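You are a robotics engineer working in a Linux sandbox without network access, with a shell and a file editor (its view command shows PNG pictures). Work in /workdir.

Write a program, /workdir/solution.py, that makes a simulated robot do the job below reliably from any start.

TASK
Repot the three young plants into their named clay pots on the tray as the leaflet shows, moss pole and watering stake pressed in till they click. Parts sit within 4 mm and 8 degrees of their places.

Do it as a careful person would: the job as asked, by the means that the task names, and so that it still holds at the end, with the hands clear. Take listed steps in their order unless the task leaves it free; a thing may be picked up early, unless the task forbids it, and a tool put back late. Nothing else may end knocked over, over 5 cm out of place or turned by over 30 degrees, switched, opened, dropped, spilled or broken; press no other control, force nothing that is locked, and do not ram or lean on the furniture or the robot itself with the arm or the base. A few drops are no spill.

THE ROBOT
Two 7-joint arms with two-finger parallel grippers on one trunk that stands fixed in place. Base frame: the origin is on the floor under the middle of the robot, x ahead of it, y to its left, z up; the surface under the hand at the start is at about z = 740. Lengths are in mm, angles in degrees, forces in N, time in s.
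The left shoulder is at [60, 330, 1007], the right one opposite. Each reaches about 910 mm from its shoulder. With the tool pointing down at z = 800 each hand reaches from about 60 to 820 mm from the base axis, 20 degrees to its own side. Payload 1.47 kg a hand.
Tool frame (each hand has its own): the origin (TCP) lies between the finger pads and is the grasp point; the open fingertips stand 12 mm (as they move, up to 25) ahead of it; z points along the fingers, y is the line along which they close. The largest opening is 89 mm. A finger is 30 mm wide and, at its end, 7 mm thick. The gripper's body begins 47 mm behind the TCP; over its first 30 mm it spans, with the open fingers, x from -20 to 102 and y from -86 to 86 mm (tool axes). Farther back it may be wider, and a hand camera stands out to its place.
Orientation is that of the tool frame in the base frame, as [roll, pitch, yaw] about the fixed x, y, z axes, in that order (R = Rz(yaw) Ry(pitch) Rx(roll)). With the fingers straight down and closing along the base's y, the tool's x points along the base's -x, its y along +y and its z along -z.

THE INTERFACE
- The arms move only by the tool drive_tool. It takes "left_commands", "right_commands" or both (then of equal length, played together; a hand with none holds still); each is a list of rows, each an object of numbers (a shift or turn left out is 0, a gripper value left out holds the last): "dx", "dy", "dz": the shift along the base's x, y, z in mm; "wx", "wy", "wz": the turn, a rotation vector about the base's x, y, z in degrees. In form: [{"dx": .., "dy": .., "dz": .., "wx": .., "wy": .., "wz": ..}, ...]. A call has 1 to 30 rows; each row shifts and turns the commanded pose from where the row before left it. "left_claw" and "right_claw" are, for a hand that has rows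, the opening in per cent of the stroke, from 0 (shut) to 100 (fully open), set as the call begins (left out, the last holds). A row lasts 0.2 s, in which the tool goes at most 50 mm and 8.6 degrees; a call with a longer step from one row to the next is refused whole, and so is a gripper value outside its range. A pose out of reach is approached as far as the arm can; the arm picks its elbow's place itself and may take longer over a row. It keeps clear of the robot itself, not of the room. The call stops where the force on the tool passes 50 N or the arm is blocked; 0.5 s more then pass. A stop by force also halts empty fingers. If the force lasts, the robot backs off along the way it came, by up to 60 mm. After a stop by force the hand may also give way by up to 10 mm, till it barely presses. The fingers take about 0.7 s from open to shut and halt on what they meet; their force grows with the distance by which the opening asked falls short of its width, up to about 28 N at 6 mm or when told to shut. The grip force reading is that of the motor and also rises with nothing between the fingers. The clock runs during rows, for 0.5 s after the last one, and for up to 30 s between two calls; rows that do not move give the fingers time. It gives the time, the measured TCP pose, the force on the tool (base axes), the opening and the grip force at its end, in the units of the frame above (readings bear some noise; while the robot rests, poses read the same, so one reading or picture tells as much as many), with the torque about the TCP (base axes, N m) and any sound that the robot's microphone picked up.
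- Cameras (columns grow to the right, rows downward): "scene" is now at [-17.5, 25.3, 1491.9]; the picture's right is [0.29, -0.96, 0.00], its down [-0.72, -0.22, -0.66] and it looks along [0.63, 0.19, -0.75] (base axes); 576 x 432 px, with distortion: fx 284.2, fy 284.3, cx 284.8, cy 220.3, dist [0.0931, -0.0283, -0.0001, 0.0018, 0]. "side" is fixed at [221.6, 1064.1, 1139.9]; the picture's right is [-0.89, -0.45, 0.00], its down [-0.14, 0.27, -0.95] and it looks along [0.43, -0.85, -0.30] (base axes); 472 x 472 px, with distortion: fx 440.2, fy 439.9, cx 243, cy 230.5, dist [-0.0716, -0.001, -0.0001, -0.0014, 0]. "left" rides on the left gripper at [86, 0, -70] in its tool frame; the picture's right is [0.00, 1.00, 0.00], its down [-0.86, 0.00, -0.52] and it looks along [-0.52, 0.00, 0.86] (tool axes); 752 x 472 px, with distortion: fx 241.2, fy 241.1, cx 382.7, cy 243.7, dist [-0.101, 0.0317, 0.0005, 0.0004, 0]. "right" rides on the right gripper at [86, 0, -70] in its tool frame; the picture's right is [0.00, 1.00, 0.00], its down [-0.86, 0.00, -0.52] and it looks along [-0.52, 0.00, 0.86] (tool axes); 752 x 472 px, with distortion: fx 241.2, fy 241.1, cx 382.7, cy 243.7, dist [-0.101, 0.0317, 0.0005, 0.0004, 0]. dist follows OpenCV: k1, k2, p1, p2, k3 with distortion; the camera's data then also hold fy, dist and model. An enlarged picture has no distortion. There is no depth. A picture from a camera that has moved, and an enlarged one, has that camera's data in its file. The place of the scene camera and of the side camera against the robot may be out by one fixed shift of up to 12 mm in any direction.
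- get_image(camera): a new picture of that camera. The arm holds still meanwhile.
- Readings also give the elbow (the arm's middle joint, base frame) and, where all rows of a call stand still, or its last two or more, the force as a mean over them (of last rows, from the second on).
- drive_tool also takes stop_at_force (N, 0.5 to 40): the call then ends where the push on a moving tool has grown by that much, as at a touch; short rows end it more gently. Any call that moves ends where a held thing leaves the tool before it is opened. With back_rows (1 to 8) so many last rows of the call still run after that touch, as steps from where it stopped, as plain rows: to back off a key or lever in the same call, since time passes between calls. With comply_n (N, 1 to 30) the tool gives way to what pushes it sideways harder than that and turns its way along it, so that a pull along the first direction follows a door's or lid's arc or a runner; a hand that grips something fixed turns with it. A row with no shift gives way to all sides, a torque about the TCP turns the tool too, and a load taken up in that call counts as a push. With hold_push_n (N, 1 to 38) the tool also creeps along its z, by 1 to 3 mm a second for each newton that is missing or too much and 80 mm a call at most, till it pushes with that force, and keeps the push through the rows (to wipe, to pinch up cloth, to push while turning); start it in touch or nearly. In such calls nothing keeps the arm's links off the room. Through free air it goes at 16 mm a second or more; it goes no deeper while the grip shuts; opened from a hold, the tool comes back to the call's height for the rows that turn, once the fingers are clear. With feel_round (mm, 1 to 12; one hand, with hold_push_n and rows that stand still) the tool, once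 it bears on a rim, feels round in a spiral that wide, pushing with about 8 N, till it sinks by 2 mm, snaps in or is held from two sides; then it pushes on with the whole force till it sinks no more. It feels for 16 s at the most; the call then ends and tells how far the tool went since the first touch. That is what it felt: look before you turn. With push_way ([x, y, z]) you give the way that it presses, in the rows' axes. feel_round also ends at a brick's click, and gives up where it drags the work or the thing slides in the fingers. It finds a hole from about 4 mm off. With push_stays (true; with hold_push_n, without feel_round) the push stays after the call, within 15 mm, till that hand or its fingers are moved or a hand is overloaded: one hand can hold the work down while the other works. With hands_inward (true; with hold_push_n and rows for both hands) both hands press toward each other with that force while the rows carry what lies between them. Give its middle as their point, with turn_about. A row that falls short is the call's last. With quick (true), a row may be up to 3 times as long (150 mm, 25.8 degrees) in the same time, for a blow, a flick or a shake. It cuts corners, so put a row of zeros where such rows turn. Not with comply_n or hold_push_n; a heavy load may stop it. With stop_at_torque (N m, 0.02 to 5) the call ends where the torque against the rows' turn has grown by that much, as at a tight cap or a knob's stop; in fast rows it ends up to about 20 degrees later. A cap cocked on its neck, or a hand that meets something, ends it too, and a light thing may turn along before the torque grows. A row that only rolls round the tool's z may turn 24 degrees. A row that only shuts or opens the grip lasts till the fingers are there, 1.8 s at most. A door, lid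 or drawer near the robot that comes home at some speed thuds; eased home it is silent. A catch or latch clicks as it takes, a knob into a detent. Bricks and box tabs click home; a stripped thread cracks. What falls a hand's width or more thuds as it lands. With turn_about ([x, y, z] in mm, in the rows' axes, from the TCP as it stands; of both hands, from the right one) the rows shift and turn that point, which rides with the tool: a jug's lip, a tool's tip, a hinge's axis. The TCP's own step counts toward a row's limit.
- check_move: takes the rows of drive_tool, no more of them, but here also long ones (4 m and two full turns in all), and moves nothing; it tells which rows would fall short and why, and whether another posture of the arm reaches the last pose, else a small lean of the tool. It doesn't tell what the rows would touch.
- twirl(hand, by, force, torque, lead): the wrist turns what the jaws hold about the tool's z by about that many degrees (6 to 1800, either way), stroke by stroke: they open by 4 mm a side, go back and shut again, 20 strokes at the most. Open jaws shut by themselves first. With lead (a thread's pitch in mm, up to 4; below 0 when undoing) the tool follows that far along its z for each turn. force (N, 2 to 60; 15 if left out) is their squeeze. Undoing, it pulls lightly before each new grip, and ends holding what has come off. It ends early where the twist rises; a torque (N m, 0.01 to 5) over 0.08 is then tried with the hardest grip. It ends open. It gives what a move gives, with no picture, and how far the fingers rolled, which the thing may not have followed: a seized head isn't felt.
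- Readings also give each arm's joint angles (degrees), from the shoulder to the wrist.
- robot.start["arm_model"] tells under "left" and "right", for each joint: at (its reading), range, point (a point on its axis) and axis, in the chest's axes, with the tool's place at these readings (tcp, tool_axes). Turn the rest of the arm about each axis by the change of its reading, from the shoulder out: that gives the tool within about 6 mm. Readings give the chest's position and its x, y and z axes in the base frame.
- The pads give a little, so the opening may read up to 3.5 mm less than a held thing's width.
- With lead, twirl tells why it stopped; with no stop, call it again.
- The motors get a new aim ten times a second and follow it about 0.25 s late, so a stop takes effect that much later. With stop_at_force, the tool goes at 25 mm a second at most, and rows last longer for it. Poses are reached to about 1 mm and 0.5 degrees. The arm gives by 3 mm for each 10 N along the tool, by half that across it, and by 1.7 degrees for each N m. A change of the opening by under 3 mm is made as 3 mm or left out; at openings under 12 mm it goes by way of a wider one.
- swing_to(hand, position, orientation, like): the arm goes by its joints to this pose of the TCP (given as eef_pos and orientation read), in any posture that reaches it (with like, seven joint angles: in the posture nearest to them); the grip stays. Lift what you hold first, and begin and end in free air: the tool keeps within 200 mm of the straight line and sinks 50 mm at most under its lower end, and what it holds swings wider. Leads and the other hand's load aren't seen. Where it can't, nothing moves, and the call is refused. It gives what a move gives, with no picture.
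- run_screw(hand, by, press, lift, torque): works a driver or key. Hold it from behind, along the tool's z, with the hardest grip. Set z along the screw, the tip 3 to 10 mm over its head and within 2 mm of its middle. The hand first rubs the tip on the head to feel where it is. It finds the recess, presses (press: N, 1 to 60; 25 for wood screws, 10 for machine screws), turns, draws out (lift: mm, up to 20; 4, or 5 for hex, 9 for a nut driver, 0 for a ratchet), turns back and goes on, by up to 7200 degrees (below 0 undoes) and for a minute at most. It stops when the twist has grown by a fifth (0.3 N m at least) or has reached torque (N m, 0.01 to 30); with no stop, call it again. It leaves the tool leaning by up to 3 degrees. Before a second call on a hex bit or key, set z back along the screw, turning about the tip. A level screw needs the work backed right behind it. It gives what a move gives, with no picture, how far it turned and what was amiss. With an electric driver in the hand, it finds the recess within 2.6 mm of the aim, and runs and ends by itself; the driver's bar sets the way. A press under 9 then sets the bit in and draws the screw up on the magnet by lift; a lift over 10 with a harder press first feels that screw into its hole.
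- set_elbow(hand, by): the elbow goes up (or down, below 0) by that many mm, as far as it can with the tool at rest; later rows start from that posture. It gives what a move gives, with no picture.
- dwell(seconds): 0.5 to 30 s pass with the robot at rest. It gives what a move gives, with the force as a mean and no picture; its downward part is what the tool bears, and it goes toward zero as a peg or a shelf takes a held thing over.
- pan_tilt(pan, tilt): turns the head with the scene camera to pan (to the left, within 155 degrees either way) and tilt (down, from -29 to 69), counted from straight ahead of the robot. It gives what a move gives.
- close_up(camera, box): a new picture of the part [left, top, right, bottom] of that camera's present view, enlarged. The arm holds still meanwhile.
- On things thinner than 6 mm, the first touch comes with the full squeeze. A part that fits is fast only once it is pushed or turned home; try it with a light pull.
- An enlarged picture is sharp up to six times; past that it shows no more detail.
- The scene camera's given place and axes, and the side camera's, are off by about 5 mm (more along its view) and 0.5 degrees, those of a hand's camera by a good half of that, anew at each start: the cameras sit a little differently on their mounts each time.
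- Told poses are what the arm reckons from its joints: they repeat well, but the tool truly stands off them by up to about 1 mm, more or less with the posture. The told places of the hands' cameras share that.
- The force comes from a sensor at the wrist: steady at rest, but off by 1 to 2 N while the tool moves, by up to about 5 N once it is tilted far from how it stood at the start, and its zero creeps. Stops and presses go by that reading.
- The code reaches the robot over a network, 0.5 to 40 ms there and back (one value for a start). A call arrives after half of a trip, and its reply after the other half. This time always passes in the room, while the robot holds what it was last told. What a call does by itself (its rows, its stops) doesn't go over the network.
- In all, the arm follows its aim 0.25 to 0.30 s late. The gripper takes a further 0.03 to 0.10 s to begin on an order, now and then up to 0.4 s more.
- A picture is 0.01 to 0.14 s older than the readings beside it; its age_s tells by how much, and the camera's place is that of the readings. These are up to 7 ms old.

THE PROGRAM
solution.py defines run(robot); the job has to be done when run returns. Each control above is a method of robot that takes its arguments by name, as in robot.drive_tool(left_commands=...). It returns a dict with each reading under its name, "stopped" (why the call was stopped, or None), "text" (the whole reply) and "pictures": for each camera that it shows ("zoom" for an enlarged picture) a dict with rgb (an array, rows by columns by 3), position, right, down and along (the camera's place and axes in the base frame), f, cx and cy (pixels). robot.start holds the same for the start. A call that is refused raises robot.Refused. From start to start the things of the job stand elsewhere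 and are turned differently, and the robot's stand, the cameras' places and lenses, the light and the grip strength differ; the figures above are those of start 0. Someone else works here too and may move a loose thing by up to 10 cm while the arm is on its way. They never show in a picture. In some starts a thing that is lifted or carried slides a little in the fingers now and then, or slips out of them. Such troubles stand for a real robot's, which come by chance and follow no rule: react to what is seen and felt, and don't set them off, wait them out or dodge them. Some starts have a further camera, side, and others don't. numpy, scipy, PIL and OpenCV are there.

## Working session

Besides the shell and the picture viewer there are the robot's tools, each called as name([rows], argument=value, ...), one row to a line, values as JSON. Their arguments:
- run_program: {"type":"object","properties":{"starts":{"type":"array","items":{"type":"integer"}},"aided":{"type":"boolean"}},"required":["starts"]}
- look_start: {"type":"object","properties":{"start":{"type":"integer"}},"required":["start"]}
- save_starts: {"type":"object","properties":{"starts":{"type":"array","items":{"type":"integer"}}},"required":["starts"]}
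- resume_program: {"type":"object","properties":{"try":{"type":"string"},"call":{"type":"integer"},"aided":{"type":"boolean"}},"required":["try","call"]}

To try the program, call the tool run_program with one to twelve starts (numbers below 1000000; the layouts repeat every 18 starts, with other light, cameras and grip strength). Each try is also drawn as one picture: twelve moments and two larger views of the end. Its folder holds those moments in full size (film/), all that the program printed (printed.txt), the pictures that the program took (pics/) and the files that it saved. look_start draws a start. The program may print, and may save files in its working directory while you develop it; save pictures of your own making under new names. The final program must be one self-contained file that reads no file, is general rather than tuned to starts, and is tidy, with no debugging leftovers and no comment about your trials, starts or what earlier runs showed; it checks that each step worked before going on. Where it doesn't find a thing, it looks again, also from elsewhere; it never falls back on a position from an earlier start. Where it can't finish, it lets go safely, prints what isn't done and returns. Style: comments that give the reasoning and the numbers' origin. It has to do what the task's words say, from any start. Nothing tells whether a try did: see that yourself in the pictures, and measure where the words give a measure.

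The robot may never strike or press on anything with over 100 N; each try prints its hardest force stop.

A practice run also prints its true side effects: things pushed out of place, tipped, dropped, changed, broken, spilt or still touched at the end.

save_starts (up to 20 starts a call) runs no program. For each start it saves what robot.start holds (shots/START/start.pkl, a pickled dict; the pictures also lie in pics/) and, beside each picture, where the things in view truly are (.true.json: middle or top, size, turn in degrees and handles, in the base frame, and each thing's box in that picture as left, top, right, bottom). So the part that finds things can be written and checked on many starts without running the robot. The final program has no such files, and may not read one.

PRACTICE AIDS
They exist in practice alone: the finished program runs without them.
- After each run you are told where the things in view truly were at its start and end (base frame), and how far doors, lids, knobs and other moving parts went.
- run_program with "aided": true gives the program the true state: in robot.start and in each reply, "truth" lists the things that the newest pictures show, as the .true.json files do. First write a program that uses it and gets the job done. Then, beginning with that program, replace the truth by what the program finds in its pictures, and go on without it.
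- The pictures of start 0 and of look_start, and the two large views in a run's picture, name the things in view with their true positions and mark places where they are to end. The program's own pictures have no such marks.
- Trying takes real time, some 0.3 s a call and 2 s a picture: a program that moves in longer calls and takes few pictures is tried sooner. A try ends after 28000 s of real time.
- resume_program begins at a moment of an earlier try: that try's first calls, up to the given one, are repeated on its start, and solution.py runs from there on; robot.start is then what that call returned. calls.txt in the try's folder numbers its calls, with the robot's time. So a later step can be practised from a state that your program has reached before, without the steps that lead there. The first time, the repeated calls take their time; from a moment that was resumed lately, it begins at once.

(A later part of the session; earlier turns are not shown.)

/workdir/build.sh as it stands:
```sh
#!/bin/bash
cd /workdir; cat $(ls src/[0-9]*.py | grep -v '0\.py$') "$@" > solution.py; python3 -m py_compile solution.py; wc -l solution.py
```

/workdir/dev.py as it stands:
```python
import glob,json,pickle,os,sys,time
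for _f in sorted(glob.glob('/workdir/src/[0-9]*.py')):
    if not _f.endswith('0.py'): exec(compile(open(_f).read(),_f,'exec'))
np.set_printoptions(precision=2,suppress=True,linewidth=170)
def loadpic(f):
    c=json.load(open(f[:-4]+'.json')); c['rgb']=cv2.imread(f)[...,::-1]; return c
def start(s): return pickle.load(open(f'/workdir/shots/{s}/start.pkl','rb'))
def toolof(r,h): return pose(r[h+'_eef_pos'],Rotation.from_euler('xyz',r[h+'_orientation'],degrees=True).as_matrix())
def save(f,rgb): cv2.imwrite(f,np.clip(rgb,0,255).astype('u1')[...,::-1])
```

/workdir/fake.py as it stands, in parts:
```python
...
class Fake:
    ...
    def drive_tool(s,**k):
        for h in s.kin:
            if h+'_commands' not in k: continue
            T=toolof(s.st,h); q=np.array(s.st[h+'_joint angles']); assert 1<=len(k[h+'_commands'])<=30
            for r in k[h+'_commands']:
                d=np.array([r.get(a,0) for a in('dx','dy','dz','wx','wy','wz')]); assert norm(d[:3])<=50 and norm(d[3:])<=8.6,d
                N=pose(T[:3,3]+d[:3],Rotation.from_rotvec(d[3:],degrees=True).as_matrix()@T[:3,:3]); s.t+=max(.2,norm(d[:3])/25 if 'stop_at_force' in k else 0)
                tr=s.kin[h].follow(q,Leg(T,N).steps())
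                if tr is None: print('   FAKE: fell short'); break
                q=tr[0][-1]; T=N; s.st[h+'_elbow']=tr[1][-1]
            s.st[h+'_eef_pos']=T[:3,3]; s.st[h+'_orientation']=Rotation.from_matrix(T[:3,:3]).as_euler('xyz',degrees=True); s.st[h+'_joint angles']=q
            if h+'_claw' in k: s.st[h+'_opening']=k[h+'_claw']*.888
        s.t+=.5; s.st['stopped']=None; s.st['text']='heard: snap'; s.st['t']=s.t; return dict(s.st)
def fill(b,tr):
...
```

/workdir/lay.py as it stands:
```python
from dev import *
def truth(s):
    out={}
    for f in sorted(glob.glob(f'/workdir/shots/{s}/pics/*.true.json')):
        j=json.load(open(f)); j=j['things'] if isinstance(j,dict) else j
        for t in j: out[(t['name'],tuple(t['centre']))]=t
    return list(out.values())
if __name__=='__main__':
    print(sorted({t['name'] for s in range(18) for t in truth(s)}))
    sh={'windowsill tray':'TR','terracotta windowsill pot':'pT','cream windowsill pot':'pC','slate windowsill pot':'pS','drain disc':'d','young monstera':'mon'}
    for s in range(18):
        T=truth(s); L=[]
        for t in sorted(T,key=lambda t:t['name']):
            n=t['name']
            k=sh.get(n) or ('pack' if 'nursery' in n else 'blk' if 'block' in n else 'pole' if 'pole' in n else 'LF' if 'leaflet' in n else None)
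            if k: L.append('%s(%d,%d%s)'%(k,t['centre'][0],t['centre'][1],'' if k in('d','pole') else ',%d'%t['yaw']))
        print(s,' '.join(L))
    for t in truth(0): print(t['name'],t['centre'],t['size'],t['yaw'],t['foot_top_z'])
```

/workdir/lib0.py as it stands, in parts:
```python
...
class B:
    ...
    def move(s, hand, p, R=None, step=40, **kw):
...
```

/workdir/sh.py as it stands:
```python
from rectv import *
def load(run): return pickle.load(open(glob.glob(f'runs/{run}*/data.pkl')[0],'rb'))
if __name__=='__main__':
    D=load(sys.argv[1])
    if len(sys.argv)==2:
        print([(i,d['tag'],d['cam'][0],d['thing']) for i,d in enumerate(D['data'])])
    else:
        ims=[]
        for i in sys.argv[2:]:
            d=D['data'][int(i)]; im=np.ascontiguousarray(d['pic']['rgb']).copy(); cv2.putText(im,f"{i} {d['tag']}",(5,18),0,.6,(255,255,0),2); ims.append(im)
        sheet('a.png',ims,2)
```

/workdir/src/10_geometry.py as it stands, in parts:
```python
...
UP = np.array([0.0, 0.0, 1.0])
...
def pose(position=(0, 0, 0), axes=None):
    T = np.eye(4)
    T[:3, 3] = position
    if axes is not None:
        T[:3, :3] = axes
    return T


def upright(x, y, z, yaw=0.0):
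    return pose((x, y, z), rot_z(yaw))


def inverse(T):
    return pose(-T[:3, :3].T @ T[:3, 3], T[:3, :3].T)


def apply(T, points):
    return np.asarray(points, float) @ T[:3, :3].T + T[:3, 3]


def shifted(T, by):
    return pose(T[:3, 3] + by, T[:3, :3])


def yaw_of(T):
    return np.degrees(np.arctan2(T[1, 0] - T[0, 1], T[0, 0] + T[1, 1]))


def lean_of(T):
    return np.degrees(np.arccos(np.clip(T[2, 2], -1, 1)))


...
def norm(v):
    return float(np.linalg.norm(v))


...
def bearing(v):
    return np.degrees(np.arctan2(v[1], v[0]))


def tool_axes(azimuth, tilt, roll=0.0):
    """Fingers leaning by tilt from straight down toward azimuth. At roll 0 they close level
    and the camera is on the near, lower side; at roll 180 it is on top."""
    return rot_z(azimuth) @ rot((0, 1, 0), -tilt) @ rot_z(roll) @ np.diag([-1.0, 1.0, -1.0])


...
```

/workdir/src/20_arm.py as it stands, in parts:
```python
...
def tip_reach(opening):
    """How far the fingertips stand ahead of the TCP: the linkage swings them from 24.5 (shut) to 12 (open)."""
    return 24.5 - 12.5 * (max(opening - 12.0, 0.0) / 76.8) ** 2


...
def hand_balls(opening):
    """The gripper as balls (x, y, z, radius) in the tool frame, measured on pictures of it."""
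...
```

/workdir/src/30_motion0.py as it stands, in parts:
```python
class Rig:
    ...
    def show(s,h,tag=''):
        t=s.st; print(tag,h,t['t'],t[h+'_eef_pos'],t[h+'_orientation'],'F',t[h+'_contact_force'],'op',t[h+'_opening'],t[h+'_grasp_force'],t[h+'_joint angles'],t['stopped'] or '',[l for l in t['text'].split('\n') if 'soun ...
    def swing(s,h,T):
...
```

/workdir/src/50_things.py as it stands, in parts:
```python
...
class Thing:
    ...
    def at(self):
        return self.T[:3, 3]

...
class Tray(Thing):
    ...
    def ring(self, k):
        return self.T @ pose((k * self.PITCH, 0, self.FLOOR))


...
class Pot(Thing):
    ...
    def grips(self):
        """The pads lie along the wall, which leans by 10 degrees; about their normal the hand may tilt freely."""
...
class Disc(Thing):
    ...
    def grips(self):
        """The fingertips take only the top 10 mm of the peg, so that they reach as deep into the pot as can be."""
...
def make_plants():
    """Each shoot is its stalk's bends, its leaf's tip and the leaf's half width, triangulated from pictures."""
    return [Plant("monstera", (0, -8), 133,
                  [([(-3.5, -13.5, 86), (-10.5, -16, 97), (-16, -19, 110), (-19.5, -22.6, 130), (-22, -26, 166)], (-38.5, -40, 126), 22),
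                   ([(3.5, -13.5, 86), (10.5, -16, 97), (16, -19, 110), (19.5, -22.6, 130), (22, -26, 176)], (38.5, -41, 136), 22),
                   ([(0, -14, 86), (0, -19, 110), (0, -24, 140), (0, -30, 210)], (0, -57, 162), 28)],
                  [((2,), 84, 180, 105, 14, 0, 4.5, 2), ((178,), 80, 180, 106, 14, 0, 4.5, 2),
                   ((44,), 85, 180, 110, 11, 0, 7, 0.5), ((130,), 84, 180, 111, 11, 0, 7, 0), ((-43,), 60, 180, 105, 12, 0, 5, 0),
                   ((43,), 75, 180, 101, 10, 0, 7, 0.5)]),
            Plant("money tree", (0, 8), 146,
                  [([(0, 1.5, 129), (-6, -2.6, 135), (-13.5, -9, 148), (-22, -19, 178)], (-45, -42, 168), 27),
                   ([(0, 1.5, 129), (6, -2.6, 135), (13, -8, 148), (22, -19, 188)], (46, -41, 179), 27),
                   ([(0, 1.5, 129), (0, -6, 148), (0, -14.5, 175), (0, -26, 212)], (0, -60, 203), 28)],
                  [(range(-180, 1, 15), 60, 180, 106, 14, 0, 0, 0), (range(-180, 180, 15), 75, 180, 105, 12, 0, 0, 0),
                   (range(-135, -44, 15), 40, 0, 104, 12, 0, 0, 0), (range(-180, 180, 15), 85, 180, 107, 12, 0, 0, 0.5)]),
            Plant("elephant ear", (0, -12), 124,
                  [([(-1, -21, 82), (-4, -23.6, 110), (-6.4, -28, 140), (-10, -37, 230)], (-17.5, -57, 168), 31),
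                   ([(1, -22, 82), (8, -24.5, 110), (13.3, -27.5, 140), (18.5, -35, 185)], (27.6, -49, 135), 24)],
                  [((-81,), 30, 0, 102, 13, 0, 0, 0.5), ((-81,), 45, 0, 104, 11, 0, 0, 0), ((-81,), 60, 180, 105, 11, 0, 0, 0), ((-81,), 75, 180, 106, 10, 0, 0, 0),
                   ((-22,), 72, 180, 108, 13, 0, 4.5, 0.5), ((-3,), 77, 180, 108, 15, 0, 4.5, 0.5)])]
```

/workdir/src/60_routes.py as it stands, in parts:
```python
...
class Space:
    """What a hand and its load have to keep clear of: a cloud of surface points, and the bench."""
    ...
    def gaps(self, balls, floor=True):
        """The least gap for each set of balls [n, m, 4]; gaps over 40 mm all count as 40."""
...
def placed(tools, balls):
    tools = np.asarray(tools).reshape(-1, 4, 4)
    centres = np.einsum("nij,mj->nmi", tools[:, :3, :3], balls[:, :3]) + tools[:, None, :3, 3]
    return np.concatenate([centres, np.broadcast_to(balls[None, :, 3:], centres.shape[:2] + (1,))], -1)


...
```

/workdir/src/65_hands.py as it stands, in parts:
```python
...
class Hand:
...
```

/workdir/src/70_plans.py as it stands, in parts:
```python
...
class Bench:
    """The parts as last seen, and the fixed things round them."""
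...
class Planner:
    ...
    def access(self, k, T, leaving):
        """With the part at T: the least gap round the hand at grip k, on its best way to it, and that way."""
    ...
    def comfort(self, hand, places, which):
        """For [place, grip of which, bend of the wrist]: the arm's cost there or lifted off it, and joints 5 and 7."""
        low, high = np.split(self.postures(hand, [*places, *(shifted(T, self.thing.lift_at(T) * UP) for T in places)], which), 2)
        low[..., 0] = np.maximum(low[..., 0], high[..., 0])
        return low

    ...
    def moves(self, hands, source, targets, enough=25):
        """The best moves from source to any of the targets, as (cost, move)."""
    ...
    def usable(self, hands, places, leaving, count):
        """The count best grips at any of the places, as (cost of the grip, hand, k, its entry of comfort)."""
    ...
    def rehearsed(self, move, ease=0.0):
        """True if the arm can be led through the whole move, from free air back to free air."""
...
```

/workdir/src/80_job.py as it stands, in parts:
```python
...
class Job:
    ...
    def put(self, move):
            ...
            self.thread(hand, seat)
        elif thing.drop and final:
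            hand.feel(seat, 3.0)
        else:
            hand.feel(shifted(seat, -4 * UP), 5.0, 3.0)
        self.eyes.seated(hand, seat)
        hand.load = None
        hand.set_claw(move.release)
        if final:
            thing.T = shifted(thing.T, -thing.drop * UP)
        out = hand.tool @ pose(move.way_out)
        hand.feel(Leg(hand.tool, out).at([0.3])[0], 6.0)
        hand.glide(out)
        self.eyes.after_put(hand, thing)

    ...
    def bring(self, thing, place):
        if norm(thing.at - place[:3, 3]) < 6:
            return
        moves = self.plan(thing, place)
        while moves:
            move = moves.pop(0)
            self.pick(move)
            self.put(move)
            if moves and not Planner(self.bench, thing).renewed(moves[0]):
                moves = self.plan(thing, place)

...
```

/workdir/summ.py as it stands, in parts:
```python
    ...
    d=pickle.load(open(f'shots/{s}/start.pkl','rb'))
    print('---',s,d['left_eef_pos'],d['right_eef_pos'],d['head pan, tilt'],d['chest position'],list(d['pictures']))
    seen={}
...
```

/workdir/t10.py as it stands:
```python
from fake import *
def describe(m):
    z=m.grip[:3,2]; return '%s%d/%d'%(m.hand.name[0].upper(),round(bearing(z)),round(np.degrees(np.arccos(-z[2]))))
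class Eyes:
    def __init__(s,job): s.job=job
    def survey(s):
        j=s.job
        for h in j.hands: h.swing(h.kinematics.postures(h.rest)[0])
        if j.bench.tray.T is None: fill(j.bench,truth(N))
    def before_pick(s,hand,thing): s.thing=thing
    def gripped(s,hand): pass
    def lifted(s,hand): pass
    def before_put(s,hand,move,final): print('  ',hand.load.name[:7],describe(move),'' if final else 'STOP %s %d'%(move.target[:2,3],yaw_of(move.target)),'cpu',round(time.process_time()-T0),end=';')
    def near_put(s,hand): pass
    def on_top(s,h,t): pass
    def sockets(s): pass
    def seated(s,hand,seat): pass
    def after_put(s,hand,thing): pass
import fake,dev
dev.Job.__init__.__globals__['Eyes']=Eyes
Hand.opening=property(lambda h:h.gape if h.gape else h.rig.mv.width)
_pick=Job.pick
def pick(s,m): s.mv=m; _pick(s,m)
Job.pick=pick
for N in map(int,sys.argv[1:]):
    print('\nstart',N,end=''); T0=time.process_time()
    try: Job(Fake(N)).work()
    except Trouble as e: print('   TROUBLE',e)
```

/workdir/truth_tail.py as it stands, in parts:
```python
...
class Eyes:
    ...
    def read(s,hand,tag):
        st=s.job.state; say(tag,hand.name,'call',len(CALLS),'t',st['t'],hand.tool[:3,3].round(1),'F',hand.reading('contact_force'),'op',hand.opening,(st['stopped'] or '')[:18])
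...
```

```bash
cd /workdir; pkill -f t10.py; python3 - <<'E'
def sub(f,a,b):
    s=open(f).read(); assert a in s,(f,a); open(f,'w').write(s.replace(a,b))
sub('src/80_job.py','''        if final:
            thing.T = shifted(thing.T, -thing.drop * UP)
''','''        thing.T = upright(*thing.at[:2], move.target[2, 3] - final * thing.drop, yaw_of(thing.T))
''')
sub('src/80_job.py','''        while moves:
            move''','''        for _ in range(5):
            if not moves:
                break
            move''')
sub('src/50_things.py','((43,), 75, 180, 101, 10, 0, 7, 0.5)]','((43,), 75, 180, 101, 10, 0, 7, 0.5), ((-90,), 45, 180, 114, -1.5, 0, 0, 0)]')
E
cat > t22.py <<'E'
from fake import *
b=Bench(); p=b.plants[0]; own=Space([p.cloud],-1000); rest=Space([np.vstack([p.leaves,p.stalks])],-1000)
for tilt in (30,45,60):
  for roll in (0,180):
    for h,beyond in ((114,-1.5),(114,0),(118,0),(118,2),(114,2),(110,4)):
        ax=tool_axes(-90,tilt,roll); T=pose((0,-8,h),ax)@pose((0,0,beyond-24))
        z=np.arange(72,133.1,.5); l=apply(inverse(T),np.c_[0*z,0*z-8,z]); tip=tip_reach(17)
        ins=(abs(l[:,0])<14)&(l[:,2]<tip-1)&(abs(l[:,0])+l[:,2]<tip+9)
        print(tilt,roll,h,beyond,'line',ins.sum()/2,'gap shut/31/39',[round(rest.gaps(placed(T,hand_balls(g)))[0],1) for g in (17,31,39)])
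E
python3 t22.py | cut -c1-150
cat > t23.py <<'E'
from fake import *
j=Job.__new__(Job); j.state=start(6); H=[(Hand(j,'left',1),0),(Hand(j,'right',-1),0)]; b=Bench(); fill(b,truth(6))
d=max(b.discs,key=lambda d:d.at[0]); print(d.at,b.tray.at,b.pack.at,b.plants[0].at)
P=Planner(b,d); print('now',[(round(c,1),h.name,k) for c,h,k,_ in P.usable(H,[d.T],False,5)])
m=P.moves(H,d.T,[T for T in P.spots if T[0,3]<600],20); print(len(m),[(round(c,1),x.hand.name,x.k,P.rehearsed(x)) for c,x in m[:25]])
for k,p in enumerate(b.pots): p.T=b.tray.ring(k-1)
P=Planner(b,d); print('later',[(round(c,1),h.name,k) for c,h,k,_ in P.usable(H,[d.T],False,5)])
E
python3 t23.py | cut -c1-600
```

```text
30 0 114 -1.5 line 17.0 gap shut/31/39 [np.float64(2.6), np.float64(0.6), np.float64(2.0)]
30 0 114 0 line 18.5 gap shut/31/39 [np.float64(1.9), np.float64(-0.3), np.float64(1.4)]
30 0 118 0 line 14.5 gap shut/31/39 [np.float64(2.8), np.float64(0.5), np.float64(1.5)]
30 0 118 2 line 17.0 gap shut/31/39 [np.float64(2.0), np.float64(-0.9), np.float64(0.8)]
30 0 114 2 line 21.0 gap shut/31/39 [np.float64(1.2), np.float64(-1.7), np.float64(0.8)]
30 0 110 4 line 27.0 gap shut/31/39 [np.float64(-0.5), np.float64(-2.7), np.float64(0.7)]
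30 180 114 -1.5 line 17.0 gap shut/31/39 [np.float64(2.6), np.float64(0.6), np.float64(2.0)]
30 180 114 0 line 18.5 gap shut/31/39 [np.float64(1.9), np.float64(-0.3), np.float64(1.4)]
30 180 118 0 line 14.5 gap shut/31/39 [np.float64(2.8), np.float64(0.5), np.float64(1.5)]
30 180 118 2 line 17.0 gap shut/31/39 [np.float64(2.0), np.float64(-0.9), np.float64(0.8)]
30 180 114 2 line 21.0 gap shut/31/39 [np.float64(1.2), np.float64(-1.7), np.float64(0.8)]
30 180 110 4 line 27.0 gap shut/31/39 [np.float64(-0.5), np.float64(-2.7), np.float64(0.7)]
45 0 114 -1.5 line 16.5 gap shut/31/39 [np.float64(4.8), np.float64(3.6), np.float64(4.9)]
45 0 114 0 line 18.5 gap shut/31/39 [np.float64(3.8), np.float64(2.4), np.float64(3.7)]
45 0 118 0 line 14.5 gap shut/31/39 [np.float64(4.8), np.float64(3.2), np.float64(4.2)]
45 0 118 2 line 17.5 gap shut/31/39 [np.float64(3.5), np.float64(1.6), np.float64(2.7)]
45 0 114 2 line 21.5 gap shut/31/39 [np.float64(2.5), np.float64(0.9), np.float64(2.4)]
45 0 110 4 line 24.5 gap shut/31/39 [np.float64(0.7), np.float64(-1.4), np.float64(1.4)]
45 180 114 -1.5 line 16.5 gap shut/31/39 [np.float64(4.8), np.float64(3.6), np.float64(4.9)]
45 180 114 0 line 18.5 gap shut/31/39 [np.float64(3.8), np.float64(2.4), np.float64(3.7)]
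45 180 118 0 line 14.5 gap shut/31/39 [np.float64(4.8), np.float64(3.2), np.float64(4.2)]
45 180 118 2 line 17.5 gap shut/31/39 [np.float64(3.5), np.float64(1.6), np.float64(2.7)]
45 180 114 2 line 21.5 gap shut/31/39 [np.float64(2.5), np.float64(0.9), np.float64(2.4)]
45 180 110 4 line 24.5 gap shut/31/39 [np.float64(0.7), np.float64(-1.4), np.float64(1.4)]
60 0 114 -1.5 line 12.0 gap shut/31/39 [np.float64(7.5), np.float64(6.9), np.float64(8.1)]
60 0 114 0 line 15.0 gap shut/31/39 [np.float64(6.3), np.float64(5.5), np.float64(6.7)]
60 0 118 0 line 14.0 gap shut/31/39 [np.float64(7.2), np.float64(6.3), np.float64(7.3)]
60 0 118 2 line 18.0 gap shut/31/39 [np.float64(5.6), np.float64(4.4), np.float64(5.5)]
60 0 114 2 line 19.0 gap shut/31/39 [np.float64(4.7), np.float64(3.7), np.float64(5.0)]
60 0 110 4 line 23.0 gap shut/31/39 [np.float64(2.2), np.float64(1.0), np.float64(3.2)]
60 180 114 -1.5 line 12.0 gap shut/31/39 [np.float64(7.5), np.float64(6.9), np.float64(8.1)]
60 180 114 0 line 15.0 gap shut/31/39 [np.float64(6.3), np.float64(5.5), np.float64(6.7)]
60 180 118 0 line 14.0 gap shut/31/39 [np.float64(7.2), np.float64(6.3), np.float64(7.3)]
60 180 118 2 line 18.0 gap shut/31/39 [np.float64(5.6), np.float64(4.4), np.float64(5.5)]
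60 180 114 2 line 19.0 gap shut/31/39 [np.float64(4.7), np.float64(3.7), np.float64(5.0)]
60 180 110 4 line 23.0 gap shut/31/39 [np.float64(2.2), np.float64(1.0), np.float64(3.2)]
[860. -30. 740.] [708. 133. 740.] [ 567.04 -176.85  740.  ] [ 681.04 -162.85  748.  ]
now []
0 []
later []
```

```bash
cd /workdir; cat >> t23.py <<'E'
fill(b,truth(6)); P=Planner(b,d)
for h,_ in H:
    t=P.comfort(h,[d.T],np.arange(len(P.grips)))[0]; c=t[...,0].min(-1)
    for k in np.flatnonzero(np.isfinite(c)):
        T=d.T@P.grips[k]; print(h.name,round(bearing(T[:3,2])),round(180-lean_of(T)),int(T[2,0]>0),round(c[k],1),'gap',round(P.others.gaps(placed(T,hand_balls(32)))[0],1),round(P.access(k,d.T,False)[0],1))
for n in range(18):
    tr=truth(n); L=[t for t in tr if 'leaflet' in t['name']]; T=[t for t in tr if 'tray' in t['name']][0]
    print(n,T['centre'][:2],[(l['centre'],l['size'],l['yaw']) for l in L])
E
python3 t23.py | cut -c1-200 | tail -40; cat lay.py | head -20; python3 -c "
import cv2;cv2.imwrite('a.png',cv2.resize(cv2.imread('shots/6/pics/000_scene.png')[80:330,130:480],None,fx=2.5,fy=2.5))"
```

```text
[860. -30. 740.] [708. 133. 740.] [ 567.04 -176.85  740.  ] [ 681.04 -162.85  748.  ]
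now []
0 []
later []
left -27 55 0 3.2 gap -11.2 -1.0
left -27 55 1 2.4 gap -6.8 -1.0
left -27 65 0 3.4 gap -33.1 -1.0
left -27 65 1 3.0 gap -4.6 -1.0
0 [724.0, 231.0] []
1 [728.0, 67.0] []
2 [707.0, 206.0] []
3 [734.0, 100.0] []
4 [726.0, 153.0] []
5 [708.0, 243.0] []
6 [708.0, 133.0] []
7 [729.0, 95.0] []
8 [739.0, 149.0] []
9 [724.0, 155.0] []
10 [720.0, 230.0] []
11 [732.0, 72.0] []
12 [716.0, 187.0] []
13 [722.0, 142.0] []
14 [732.0, 227.0] []
15 [720.0, 230.0] [([934.0, 330.0, 873.0], [420.0, 193.0, 265.0], -92.0)]
16 [726.0, 90.0] []
17 [732.0, 56.0] []
from dev import *
def truth(s):
    out={}
    for f in sorted(glob.glob(f'/workdir/shots/{s}/pics/*.true.json')):
        j=json.load(open(f)); j=j['things'] if isinstance(j,dict) else j
        for t in j: out[(t['name'],tuple(t['centre']))]=t
    return list(out.values())
if __name__=='__main__':
    print(sorted({t['name'] for s in range(18) for t in truth(s)}))
    sh={'windowsill tray':'TR','terracotta windowsill pot':'pT','cream windowsill pot':'pC','slate windowsill pot':'pS','drain disc':'d','young monstera':'mon'}
    for s in range(18):
        T=truth(s); L=[]
        for t in sorted(T,key=lambda t:t['name']):
            n=t['name']
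            k=sh.get(n) or ('pack' if 'nursery' in n else 'blk' if 'block' in n else 'pole' if 'pole' in n else 'LF' if 'leaflet' in n else None)
            if k: L.append('%s(%d,%d%s)'%(k,t['centre'][0],t['centre'][1],'' if k in('d','pole') else ',%d'%t['yaw']))
        print(s,' '.join(L))
    for t in truth(0): print(t['name'],t['centre'],t['size'],t['yaw'],t['foot_top_z'])
```

View /workdir/a.png

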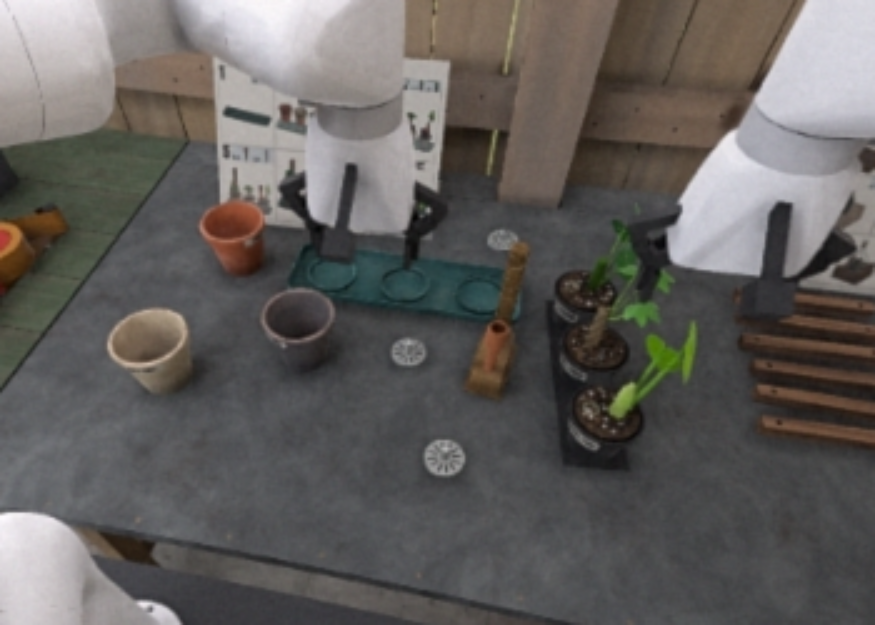

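```bash
cd /workdir; sed -i 's/((-90,), 45, 180, 114, -1.5, 0, 0, 0)/((-90,), 45, 180, 114, -0.5, 0, 0, 0)/' src/50_things.py; ./build.sh truth_tail.py
```

```text
1469 solution.py
```

run_program(starts=[0,1,3,5], aided=true)

```text
start 0: the program ran to its end; ended at 567 s after 406 calls; force stops 0; side effects: none; picture: runs/023_start0/film.png
truly, at the start (base frame, mm): windowsill tray middle [724.0, 231.0, 750.0], turned -90.0 degrees; terracotta windowsill pot middle [717.0, 583.0, 790.0], turned 16.0 degrees; drain disc middle [582.0, 313.0, 755.0], turned 23.0 degrees; young monstera middle [790.0, -140.0, 861.0], turned -15.0 degrees; cream windowsill pot middle [384.0, 504.0, 790.0], turned -98.0 degrees; drain disc middle [602.0, 227.0, 755.0], turned -93.0 degrees; young money tree middle [679.0, -112.0, 856.0], turned -15.0 degrees; slate windowsill pot middle [430.0, 219.0, 790.0], turned -81.0 degrees; drain disc middle [600.0, 78.0, 755.0], turned -71.0 degrees; young elephant ear middle [568.0, -81.0, 872.0], turned -15.0 degrees; moss pole middle [502.0, 93.0, 857.0], turned -94.0 degrees; watering stake middle [442.0, 97.0, 808.0], turned -94.0 degrees; cane block middle [472.0, 95.0, 759.0], turned -94.0 degrees; nursery pack middle [681.0, -102.0, 777.0], turned -105.0 degrees; cedar slat middle [525.0, -415.0, 750.0], turned -88.0 degrees; cedar slat middle [577.0, -419.0, 750.0], turned -91.0 degrees
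truly, at the end (base frame, mm): windowsill tray middle [724.0, 231.0, 750.0], turned -90.0 degrees; terracotta windowsill pot middle [724.0, 364.0, 794.0], turned 87.0 degrees; drain disc middle [725.0, 365.0, 764.0], turned 18.0 degrees; young monstera middle [715.0, 363.0, 869.0], turned -92.0 degrees; cream windowsill pot middle [724.0, 232.0, 794.0], turned -90.0 degrees; drain disc middle [724.0, 233.0, 764.0], turned -89.0 degrees; young money tree middle [714.0, 232.0, 865.0], turned -89.0 degrees; slate windowsill pot middle [725.0, 96.0, 794.0], turned -89.0 degrees; drain disc middle [726.0, 96.0, 764.0], turned -29.0 degrees; young elephant ear middle [730.0, 88.0, 881.0], turned 20.0 degrees; moss pole middle [746.0, 362.0, 908.0], turned -76.0 degrees; watering stake middle [720.0, 117.0, 859.0], turned -131.0 degrees; nursery pack middle [681.0, -102.0, 777.0], turned -105.0 degrees

start 1: the program ran to its end; ended at 152 s after 105 calls; force stops 0; side effects: none; picture: runs/023_start1/film.png
truly, at the start (base frame, mm): windowsill tray middle [728.0, 67.0, 750.0], turned -89.0 degrees; terracotta windowsill pot middle [740.0, 418.0, 790.0], turned -91.0 degrees; drain disc middle [550.0, 157.0, 755.0], turned 18.0 degrees; young monstera middle [797.0, -236.0, 861.0], turned 24.0 degrees; cream windowsill pot middle [482.0, 494.0, 790.0], turned 152.0 degrees; drain disc middle [586.0, 14.0, 755.0], turned -6.0 degrees; young money tree middle [692.0, -284.0, 856.0], turned 24.0 degrees; slate windowsill pot middle [418.0, 184.0, 790.0], turned -19.0 degrees; drain disc middle [386.0, -42.0, 755.0], turned -78.0 degrees; young elephant ear middle [587.0, -330.0, 872.0], turned 24.0 degrees; moss pole middle [589.0, -92.0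, 857.0], turned -93.0 degrees; watering stake middle [529.0, -88.0, 808.0], turned -93.0 degrees; cane block middle [559.0, -90.0, 759.0], turned -93.0 degrees; nursery pack middle [688.0, -275.0, 777.0], turned -66.0 degrees
truly, at the end (base frame, mm): windowsill tray middle [728.0, 67.0, 750.0], turned -89.0 degrees; terracotta windowsill pot middle [726.0, 203.0, 794.0], turned -90.0 degrees; drain disc middle [607.0, 193.0, 755.0], turned 20.0 degrees; young monstera middle [797.0, -236.0, 861.0], turned 24.0 degrees; cream windowsill pot middle [727.0, 66.0, 794.0], turned 91.0 degrees; drain disc middle [586.0, 14.0, 755.0], turned -6.0 degrees; young money tree middle [692.0, -284.0, 856.0], turned 24.0 degrees; slate windowsill pot middle [730.0, -69.0, 794.0], turned -90.0 degrees; drain disc middle [386.0, -42.0, 755.0], turned -78.0 degrees; young elephant ear middle [587.0, -330.0, 872.0], turned 24.0 degrees; moss pole middle [589.0, -92.0, 857.0], turned -93.0 degrees; watering stake middle [529.0, -88.0, 808.0], turned -93.0 degrees; cane block middle [559.0, -90.0, 759.0], turned -93.0 degrees; leaflet middle [950.0, 194.0, 873.0], turned -90.0 degrees
hing,place)
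         ~~~~~~^^^^^^^^^^^^^^^^^
  File "solution.py", line 1358, in bring
    self.pick(move)
    ~~~~~~~~~^^^^^^
  File "solution.py", line 1274, in pick
    raise Trouble(f"the fingers did not close on the {thing.name}")
<run_path>.Trouble: the fingers did not close on the drain disc

start 3: the program ran to its end; ended at 635 s after 425 calls; force stops 0; side effects: none; picture: runs/023_start3/film.png
truly, at the start (base frame, mm): windowsill tray middle [734.0, 100.0, 750.0], turned -93.0 degrees; terracotta windowsill pot middle [733.0, 515.0, 790.0], turned -88.0 degrees; drain disc middle [579.0, 96.0, 755.0], turned -100.0 degrees; young monstera middle [748.0, -232.0, 861.0], turned -3.0 degrees; cream windowsill pot middle [553.0, 427.0, 790.0], turned -30.0 degrees; drain disc middle [506.0, 4.0, 755.0], turned -85.0 degrees; young money tree middle [634.0, -226.0, 856.0], turned -3.0 degrees; slate windowsill pot middle [472.0, 270.0, 790.0], turned -103.0 degrees; drain disc middle [452.0, 136.0, 755.0], turned -75.0 degrees; young elephant ear middle [519.0, -218.0, 872.0], turned -3.0 degrees; moss pole middle [594.0, -109.0, 857.0], turned -101.0 degrees; watering stake middle [535.0, -98.0, 808.0], turned -101.0 degrees; nursery pack middle [634.0, -216.0, 777.0], turned -93.0 degrees; cane block middle [565.0, -104.0, 759.0], turned -101.0 degrees; cedar slat middle [525.0, -565.0, 750.0], turned -88.0 degrees; cedar slat middle [577.0, -569.0, 750.0], turned -91.0 degrees
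truly, at the end (base frame, mm): windowsill tray middle [735.0, 100.0, 750.0], turned -93.0 degrees; terracotta windowsill pot middle [739.0, 235.0, 794.0], turned -94.0 degrees; drain disc middle [733.0, 100.0, 764.0], turned -93.0 degrees; young monstera middle [729.0, 234.0, 869.0], turned -93.0 degrees; cream windowsill pot middle [733.0, 100.0, 794.0], turned -92.0 degrees; drain disc middle [729.0, -39.0, 764.0], turned -92.0 degrees; young money tree middle [723.0, 99.0, 865.0], turned -93.0 degrees; slate windowsill pot middle [727.0, -36.0, 794.0], turned -95.0 degrees; drain disc middle [742.0, 236.0, 764.0], turned -63.0 degrees; young elephant ear middle [731.0, -47.0, 881.0], turned 16.0 degrees; moss pole middle [760.0, 232.0, 908.0], turned -78.0 degrees; watering stake middle [723.0, -17.0, 859.0], turned -88.0 degrees; cane block middle [565.0, -104.0, 759.0], turned -101.0 degrees; nursery pack middle [634.0, -216.0, 777.0], turned -93.0 degrees

start 5: the program ran to its end; ended at 561 s after 410 calls; force stops 0; side effects: none; picture: runs/023_start5/film.png
truly, at the start (base frame, mm): windowsill tray middle [708.0, 243.0, 750.0], turned -88.0 degrees; terracotta windowsill pot middle [683.0, 608.0, 790.0], turned -29.0 degrees; drain disc middle [537.0, 303.0, 755.0], turned -140.0 degrees; young monstera middle [811.0, -164.0, 861.0], turned -21.0 degrees; cream windowsill pot middle [477.0, 608.0, 790.0], turned -3.0 degrees; drain disc middle [397.0, 219.0, 755.0], turned 0.0 degrees; young money tree middle [704.0, -123.0, 856.0], turned -21.0 degrees; slate windowsill pot middle [456.0, 458.0, 790.0], turned -176.0 degrees; drain disc middle [492.0, -24.0, 755.0], turned -13.0 degrees; young elephant ear middle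 [597.0, -80.0, 872.0], turned -21.0 degrees; moss pole middle [535.0, 137.0, 857.0], turned -99.0 degrees; watering stake middle [476.0, 146.0, 808.0], turned -99.0 degrees; cedar slat middle [577.0, -419.0, 750.0], turned -91.0 degrees; cedar slat middle [525.0, -415.0, 750.0], turned -88.0 degrees; cedar slat middle [629.0, -423.0, 750.0], turned -89.0 degrees; cedar slat middle [681.0, -415.0, 750.0], turned -88.0 degrees
truly, at the end (base frame, mm): windowsill tray middle [708.0, 243.0, 750.0], turned -88.0 degrees; terracotta windowsill pot middle [704.0, 378.0, 794.0], turned -88.0 degrees; drain disc middle [705.0, 378.0, 764.0], turned -149.0 degrees; young monstera middle [694.0, 377.0, 869.0], turned -88.0 degrees; cream windowsill pot middle [708.0, 242.0, 794.0], turned -87.0 degrees; drain disc middle [708.0, 242.0, 764.0], turned 64.0 degrees; young money tree middle [700.0, 244.0, 865.0], turned -88.0 degrees; slate windowsill pot middle [712.0, 107.0, 794.0], turned 92.0 degrees; drain disc middle [710.0, 107.0, 764.0], turned 2.0 degrees; young elephant ear middle [715.0, 98.0, 881.0], turned 22.0 degrees; moss pole middle [725.0, 377.0, 908.0], turned -106.0 degrees; watering stake middle [704.0, 127.0, 859.0], turned -68.0 degrees; nursery pack middle [707.0, -114.0, 777.0], turned -111.0 degrees
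```

```bash
cd /workdir; cat > dist.py <<'E'
from sh import *
for run in sys.argv[1:]:
    D=load(run); prev=None; print('==',run)
    for i,c in enumerate(D['calls']):
        tr=c.get('truth')
        if not tr or 'left_eef_pos' not in c: continue
        if prev is not None:
            for t in tr:
                o=[p for p in prev['truth'] if p['name']==t['name']]
                if not o or len(o)<sum(x['name']==t['name'] for x in tr): continue
                p=min(o,key=lambda p:norm(np.subtract(p['centre'],t['centre']))); d=np.subtract(t['centre'],p['centre'])
                hd=min(norm(np.subtract(x[h+'_eef_pos'],y['centre'])) for h in('left','right') for x,y in((prev,p),))
                held=any(norm(np.subtract(c[h+'_eef_pos'],t['centre']))<115 and c[h+'_grasp_force']>5 for h in('left','right'))
                if 2.5<norm(d)<130 and not held and not(abs(d[2])>10 and 'disc' in t['name']): print(i,c['name'],c['hand'],'t',prev['t'],c['t'],t['name'],p['centre'],d,t['yaw']-p['yaw'],'hands',*[np.round(x[h+'_eef_pos']) for x in(prev,c) for h in('left','right') if norm(np.subtract(x[h+'_eef_pos'],t['centre']))<500])
        prev=c
E
python3 dist.py 023_start0 023_start1 023_start3 023_start5 | cut -c1-200; tail -22 runs/023_start1/log.txt | head -8 | cut -c1-170
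```

```text
== 023_start0
188 drive_tool ['l'] t 254.3 255.8 cedar slat [577.0, -419.0, 750.0] [52. -4.  0.] 2.0 hands [607. -74. 874.] [642. -84. 864.]
189 drive_tool ['l'] t 255.8 257.9 cedar slat [681.0, -415.0, 750.0] [52. -4.  0.] -3.0 hands [642. -84. 864.] [673. -92. 856.]
197 drive_tool ['l'] t 264.4 267.4 cedar slat [681.0, -415.0, 750.0] [-104.   -4.    0.] -3.0 hands [673. -92. 962.] [ 490. -166.  887.]
251 drive_tool ['r'] t 354.0 358.8 cedar slat [681.0, -415.0, 750.0] [-104.   -4.    0.] -3.0 hands [ 781. -150.  957.] [ 505. -194.  884.]
251 drive_tool ['r'] t 354.0 358.8 cedar slat [681.0, -415.0, 750.0] [-52.  -8.   0.] -1.0 hands [ 781. -150.  957.] [ 505. -194.  884.]
286 drive_tool ['l'] t 405.7 407.1 young monstera [556.0, 252.0, 853.0] [ 0. -3.  0.] 0.0 hands [564. 230. 873.] [564. 230. 873.]
319 drive_tool ['l'] t 448.7 450.7 young monstera [715.0, 364.0, 870.0] [-5. -3.  0.] 0.0 hands [703. 370. 865.] [703. 369. 865.]
320 drive_tool ['l'] t 450.7 452.5 terracotta windowsill pot [723.0, 365.0, 795.0] [-3.  0.  2.] -2.0 hands [703. 369. 865.] [688. 385. 865.]
320 drive_tool ['l'] t 450.7 452.5 young monstera [710.0, 361.0, 870.0] [-6.  3.  1.] -2.0 hands [703. 369. 865.] [688. 385. 865.]
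321 drive_tool ['l'] t 452.5 454.1 terracotta windowsill pot [720.0, 365.0, 797.0] [ 4. -1. -3.] 0.0 hands [688. 385. 865.] [654. 419. 870.]
321 drive_tool ['l'] t 452.5 454.1 drain disc [721.0, 364.0, 767.0] [ 4.  2. -3.] -2.0 hands [688. 385. 865.] [654. 419. 870.]
321 drive_tool ['l'] t 452.5 454.1 young monstera [704.0, 364.0, 871.0] [10.  0. -2.] -2.0 hands [688. 385. 865.] [654. 419. 870.]
== 023_start1
100 drive_tool ['l'] t 145.4 146.8 drain disc [550.0, 157.0, 755.0] [57. 36.  0.] 2.0 hands [537. 151. 855.] [543. 155. 816.]
== 023_start3
238 drive_tool ['r'] t 343.7 345.8 cedar slat [577.0, -569.0, 750.0] [104.   4.   0.] 3.0 hands [ 593. -206.  864.] [ 623. -208.  855.]
375 drive_tool ['l'] t 567.4 568.4 moss pole [763.0, 232.0, 908.0] [-3.  0.  0.] 0.0 hands [ 759.  232. 1008.] [ 760.  232. 1007.]
== 023_start5
170 drive_tool ['l'] t 225.9 227.2 cedar slat [577.0, -419.0, 750.0] [-52.   4.   0.] 3.0 hands [604. -43. 920.] [601. -62. 888.]
195 drive_tool ['l'] t 260.7 262.1 cedar slat [681.0, -415.0, 750.0] [52. -4.  0.] -3.0 hands [654. -66. 894.] [681. -86. 875.]
259 drive_tool ['r'] t 361.1 364.8 cedar slat [681.0, -415.0, 750.0] [-104.   -4.    0.] -3.0 hands [ 801. -173.  957.] [ 506. -196.  885.]
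259 drive_tool ['r'] t 361.1 364.8 cedar slat [681.0, -415.0, 750.0] [-52.  -8.   0.] -1.0 hands [ 801. -173.  957.] [ 506. -196.  885.]
324 drive_tool ['l'] t 446.5 447.7 young monstera [696.0, 378.0, 870.0] [-3. -1. -1.] 0.0 hands [684. 382. 868.] [684. 382. 868.]
out right call 92 t 131.3 [ 715.1 -129.5  907.1] F [-0.2  0.1 -0.2] op 26.2 
   truth [730.0, -69.0, 794.0] yaw -90.0 tilt 0 diff [-0.8 -0.7  0. ] -1
--- top drain disc left call 97 t 142.3 [ 538.   154.5 1129.7] F [-0.4  0.1 -0.2] op 26.2 
   truth [550.0, 157.0, 755.0] yaw 18.0 tilt 0 diff [0. 0. 0.] 0
entry left call 99 t 145.4 [537.2 151.3 855.4] F [-0.1  0.5 -0.1] op 32.3 
   truth [550.0, 157.0, 755.0] yaw 18.0 tilt 0 diff [0. 0. 0.] 0
Traceback (most recent call last):
  File "solution.py", line 1467, in run
```

```bash
cd /workdir; cat > moves.py <<'E'
import sys,re,glob
for run in sys.argv[1:]:
    print('==',run); line=''
    for l in open(glob.glob(f'runs/{run}/log.txt')[0]):
        w=l.split()
        if l.startswith('--- top'): print(line) if line else 0; line=w[2][:5]+' '+l.split(' call')[0].split()[-1][0].upper(); tag='top'
        elif l.startswith('gripped'): line+=f'{w[2]}/{w[4]}/{w[6]} op'+l.split(' op ')[1].split()[0]; tag='g'
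        elif l.startswith('seated'): line+=' s'+re.findall(r'\[(.*?)\]',l)[0].split()[2]
        elif 'HEARD' in l: line+=' '+l.split(':')[1].split("'")[0].upper()
        elif l.startswith('   truth') and tag in('g','lifted','above','out'):
            d=[round(float(x)) for x in re.findall(r'diff \[(.*?)\]',l)[0].split()]; t=l.split('tilt ')[1].split()[0]
            line+=f' {tag[0]}({d[0]},{d[1]},{d[2]} t{t} y{w[-1]})'
        elif not l.startswith(' '): tag=w[0] if w else ''
    print(line)
E
python3 moves.py 023_start0 023_start3 023_start5 023_start1| cut -c1-190
```

```text
== 023_start0
terra L0/10/0 op10.8 g(0,0,0 t0 y0) l(-1,0,-1 t0 y0) a(0,0,0 t0 y0) s0.3 o(0,0,0 t0 y0)
cream L32/10/1 op11.3 g(0,1,0 t0 y0) l(0,1,-1 t1 y0) a(0,2,-1 t1 y1) s0.6 o(0,1,0 t0 y0)
slate L135/10/0 op10.8 g(0,0,0 t0 y0) l(1,0,-6 t0 y1) a(1,0,-7 t0 y1) s6.3 o(2,0,0 t0 y1)
drain L0/7/1 op12.0 g(0,0,0 t0 y0) l(0,0,0 t1 y0) a(0,0,0 t0 y-1) s-0.3 o(0,0,0 t0 y-7)
drain L28/7/1 op12.0 g(0,0,0 t0 y0) l(0,0,0 t0 y0) a(-1,0,-1 t1 y0) s0. o(0,1,0 t0 y1)
drain L1/8/1 op12.0 g(0,0,0 t0 y1) l(0,0,-1 t1 y1) a(1,1,0 t0 y1) s0. o(0,0,0 t0 y1)
eleph L-81/29/0 op19.7 g(0,0,0 t0 y0) l(-1,-1,0 t0 y0) a(0,0,-3 t0 y0) s15.9 s2.5 o(-1,0,0 t0 y0)
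money L0/75/1 op18.7 g(0,0,0 t0 y0) l(0,-1,-1 t0 y0) a(0,0,0 t0 y0) s0.1 o(-1,0,0 t0 y0)
money L0/60/1 op18.7 g(0,0,0 t0 y0) l(1,0,-1 t0 y0) a(0,0,0 t0 y0) s15.3 s0.1 o(-1,0,0 t0 y1)
monst R44/74/1 op29.5 g(1,-1,0 t0 y1) l(0,-2,-1 t1 y1) a(1,-1,-3 t2 y2) s1.5 o(3,-1,0 t0 y2)
monst L-90/45/1 op16.8 g(0,-1,0 t0 y0) l(1,-1,-1 t0 y0) a(0,4,-2 t2 y0) s1.8 o(0,1,0 t0 y0)
monst L44/85/1 op31.9 g(0,0,0 t0 y0) l(0,0,-2 t3 y1) a(-1,0,-2 t5 y3) s21.1 s21.2 s16. s-2.9 o(-2,-1,0 t0 y-1)
moss L119/45/1 op24.7 g(-1,0,0 t0 y0) l(1,0,0 t1 y0) a(-1,-1,-1 t0 y0) s1.7 s1.3  SNAP s0.5 o(-1,-1,0 t0 y0)
water L104/15/1 op28.1 g(0,0,0 t0 y-2) l(0,1,0 t1 y-1) a(0,0,0 t0 y-2) s1.7 s1.7 s1.6  SNAP s0.2 o(-1,1,0 t0 y-1)
== 023_start3
terra L59/10/0 op11.2 g(-1,0,0 t0 y-1) l(-1,0,-2 t1 y-1) a(-1,0,-2 t1 y-1) s1.2 o(-2,0,0 t0 y-1)
cream L91/10/0 op10.8 g(-1,0,0 t0 y1) l(-2,1,0 t0 y1) a(-1,0,0 t0 y1) s0.7 o(-1,0,0 t0 y1)
slate R162/10/1 op10.8 g(0,-2,0 t0 y-2) l(0,-2,-1 t1 y-2) a(-1,-3,-1 t0 y-2) s0. o(-1,-3,0 t0 y-2)
drain L-2/7/0 op12.0 g(0,0,0 t1 y0) l(0,0,0 t0 y1) a(0,0,0 t0 y1) s-0.2 o(4,3,0 t0 y0)
drain L90/15/1 op12.0 g(0,0,0 t0 y0) l(1,-1,0 t0 y0) a(1,0,-1 t0 y1) s0.1 o(0,-1,0 t0 y0)
drain R119/16/1 op12.0 g(0,-1,0 t0 y0) l(1,-1,-1 t0 y0) a(0,-2,0 t0 y0) s0.4 o(1,-1,0 t0 y2)
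eleph L-20/71/1 op24.4 g(0,1,0 t0 y0) l(0,1,-1 t0 y0) a(-1,0,0 t0 y0) s-0.3 o(0,0,0 t0 y0)
eleph L-81/59/1 op19.6 g(0,0,0 t0 y0) l(0,0,0 t0 y0) a(0,-1,0 t0 y0) s16.4 s0.1 o(0,-1,0 t0 y0)
money R0/75/1 op18.8 g(-1,-1,0 t1 y0) l(0,-1,0 t1 y-1) a(0,-1,0 t1 y0) s-1.9 o(2,1,0 t0 y-1)
money L0/60/1 op18.8 g(-1,-1,0 t1 y0) l(0,-2,-2 t1 y1) a(-1,0,0 t0 y0) s15.3 s-0.4 o(-1,-1,0 t0 y0)
monst R44/84/1 op32.0 g(1,0,0 t0 y0) l(-1,0,0 t0 y0) a(1,1,0 t0 y-1) s0.5 o(0,-1,0 t0 y0)
monst L44/84/1 op32.0 g(0,1,0 t0 y0) l(-1,-1,-1 t1 y0) a(1,-1,-1 t1 y0) s16.2 s0. o(-2,0,0 t0 y0)
moss L74/45/1 op24.8 g(0,0,0 t0 y0) l(0,0,0 t0 y0) a(2,0,0 t0 y0) s1.6 s1.3 s1.1  SNAP s-0.1 o(-9,1,0 t0 y1)
water L74/30/1 op27.6 g(0,0,0 t0 y0) l(0,-1,0 t1 y0) a(0,0,-1 t0 y0) s1.7 s1.7 s1.6  SNAP s0.3 o(-1,0,0 t0 y0)
== 023_start5
terra L0/10/1 op11.2 g(0,0,0 t0 y0) l(0,-1,-1 t0 y0) a(-1,0,0 t0 y0) s-0.1 o(0,0,0 t0 y0)
cream L135/10/0 op10.9 g(1,0,0 t0 y0) l(1,-1,0 t0 y0) a(-1,-1,0 t0 y0) s0.4 o(-1,-1,0 t0 y1)
slate L-45/10/0 op10.9 g(1,0,0 t0 y0) l(0,-1,0 t0 y0) a(-1,-1,-1 t0 y0) s0.2 o(-1,-1,0 t0 y0)
drain L134/0/1 op11.9 g(0,0,0 t0 y0) l(0,0,0 t1 y0) a(0,0,0 t0 y1) s-0.3 o(1,1,0 t0 y0)
drain L-149/16/0 op11.9 g(0,0,0 t0 y0) l(0,0,0 t0 y0) a(-1,0,0 t0 y0) s0.1 o(0,0,0 t0 y2)
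drain L-1/8/1 op11.9 g(0,1,0 t0 y0) l(-1,0,-1 t0 y0) a(-1,0,0 t0 y0) s-0.1 o(-1,1,0 t0 y0)
eleph L-81/30/0 op19.5 g(-1,0,0 t0 y0) l(-1,0,0 t0 y0) a(0,-1,-1 t1 y-1) s16.1 s-0.2 o(0,0,0 t0 y0)
money L-15/59/1 op18.5 g(-1,-1,0 t0 y0) l(-1,-1,-1 t1 y0) a(-1,-1,0 t0 y-1) s-0.1 o(-1,0,0 t0 y0)
money L0/60/1 op18.8 g(-1,0,0 t1 y0) l(-1,0,0 t1 y-1) a(-1,0,-1 t1 y0) s16.7 s-0.2 o(0,0,0 t0 y0)
monst R44/74/1 op29.0 g(0,0,0 t0 y0) l(-1,-1,0 t1 y0) a(0,1,-2 t1 y0) s0.4 o(1,0,0 t0 y1)
monst L-89/45/1 op16.5 g(0,0,0 t0 y0) l(0,-1,0 t0 y0) a(-1,0,0 t0 y-1) s0. o(0,0,0 t0 y0)
monst L44/84/1 op32.3 g(1,-1,-1 t1 y0) l(2,-1,-1 t2 y0) a(2,1,-2 t2 y0) s15.4 s-0.1 o(-3,-1,0 t0 y0)
moss L104/29/1 op24.8 g(-1,0,0 t0 y-3) l(-1,0,0 t0 y-3) a(-2,0,-1 t0 y-4) s1.3 s1.3 s1.2  SNAP s-0.1 o(-7,0,0 t0 y-3)
water L44/14/1 op27.7 g(-1,0,0 t0 y0) l(0,0,0 t0 y0) a(-1,0,0 t0 y0) s1.4 s1.4 s1.3  SNAP s0.1 o(-1,0,0 t0 y0)
== 023_start1
terra L76/10/0 op10.9 g(-1,0,0 t0 y-1) l(-1,1,-1 t1 y-1) a(-2,0,0 t1 y-1) s-0.1 o(-1,0,0 t0 y-1)
cream L-58/10/0 op10.9 g(0,-1,0 t0 y0) l(-1,-1,-1 t1 y0) a(-1,-1,-2 t1 y0) s0.3 o(-2,-1,0 t0 y0)
slate R163/10/1 op10.9 g(1,-1,0 t0 y-2) l(0,0,-1 t1 y-1) a(-1,-1,0 t0 y-1) s0. o(-1,-1,0 t0 y-1)
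drain L
```

```bash
cd /workdir; python3 sh.py 023_start3 | cut -c1-260;  python3 sh.py 023_start3 2 3 4 5 7 6
```

```text
[(0, 'scene', 's', None), (1, 'scene', 's', None), (2, 'sceneL', 's', None), (3, 'sceneR', 's', None), (4, 'over', 'l', None), (5, 'over', 'l', None), (6, 'leaflet', 'l', None), (7, 'over', 'r', None), (8, 'top', 'l', 3), (9, 'entry', 'l', 3), (10, 'gripped', 
```

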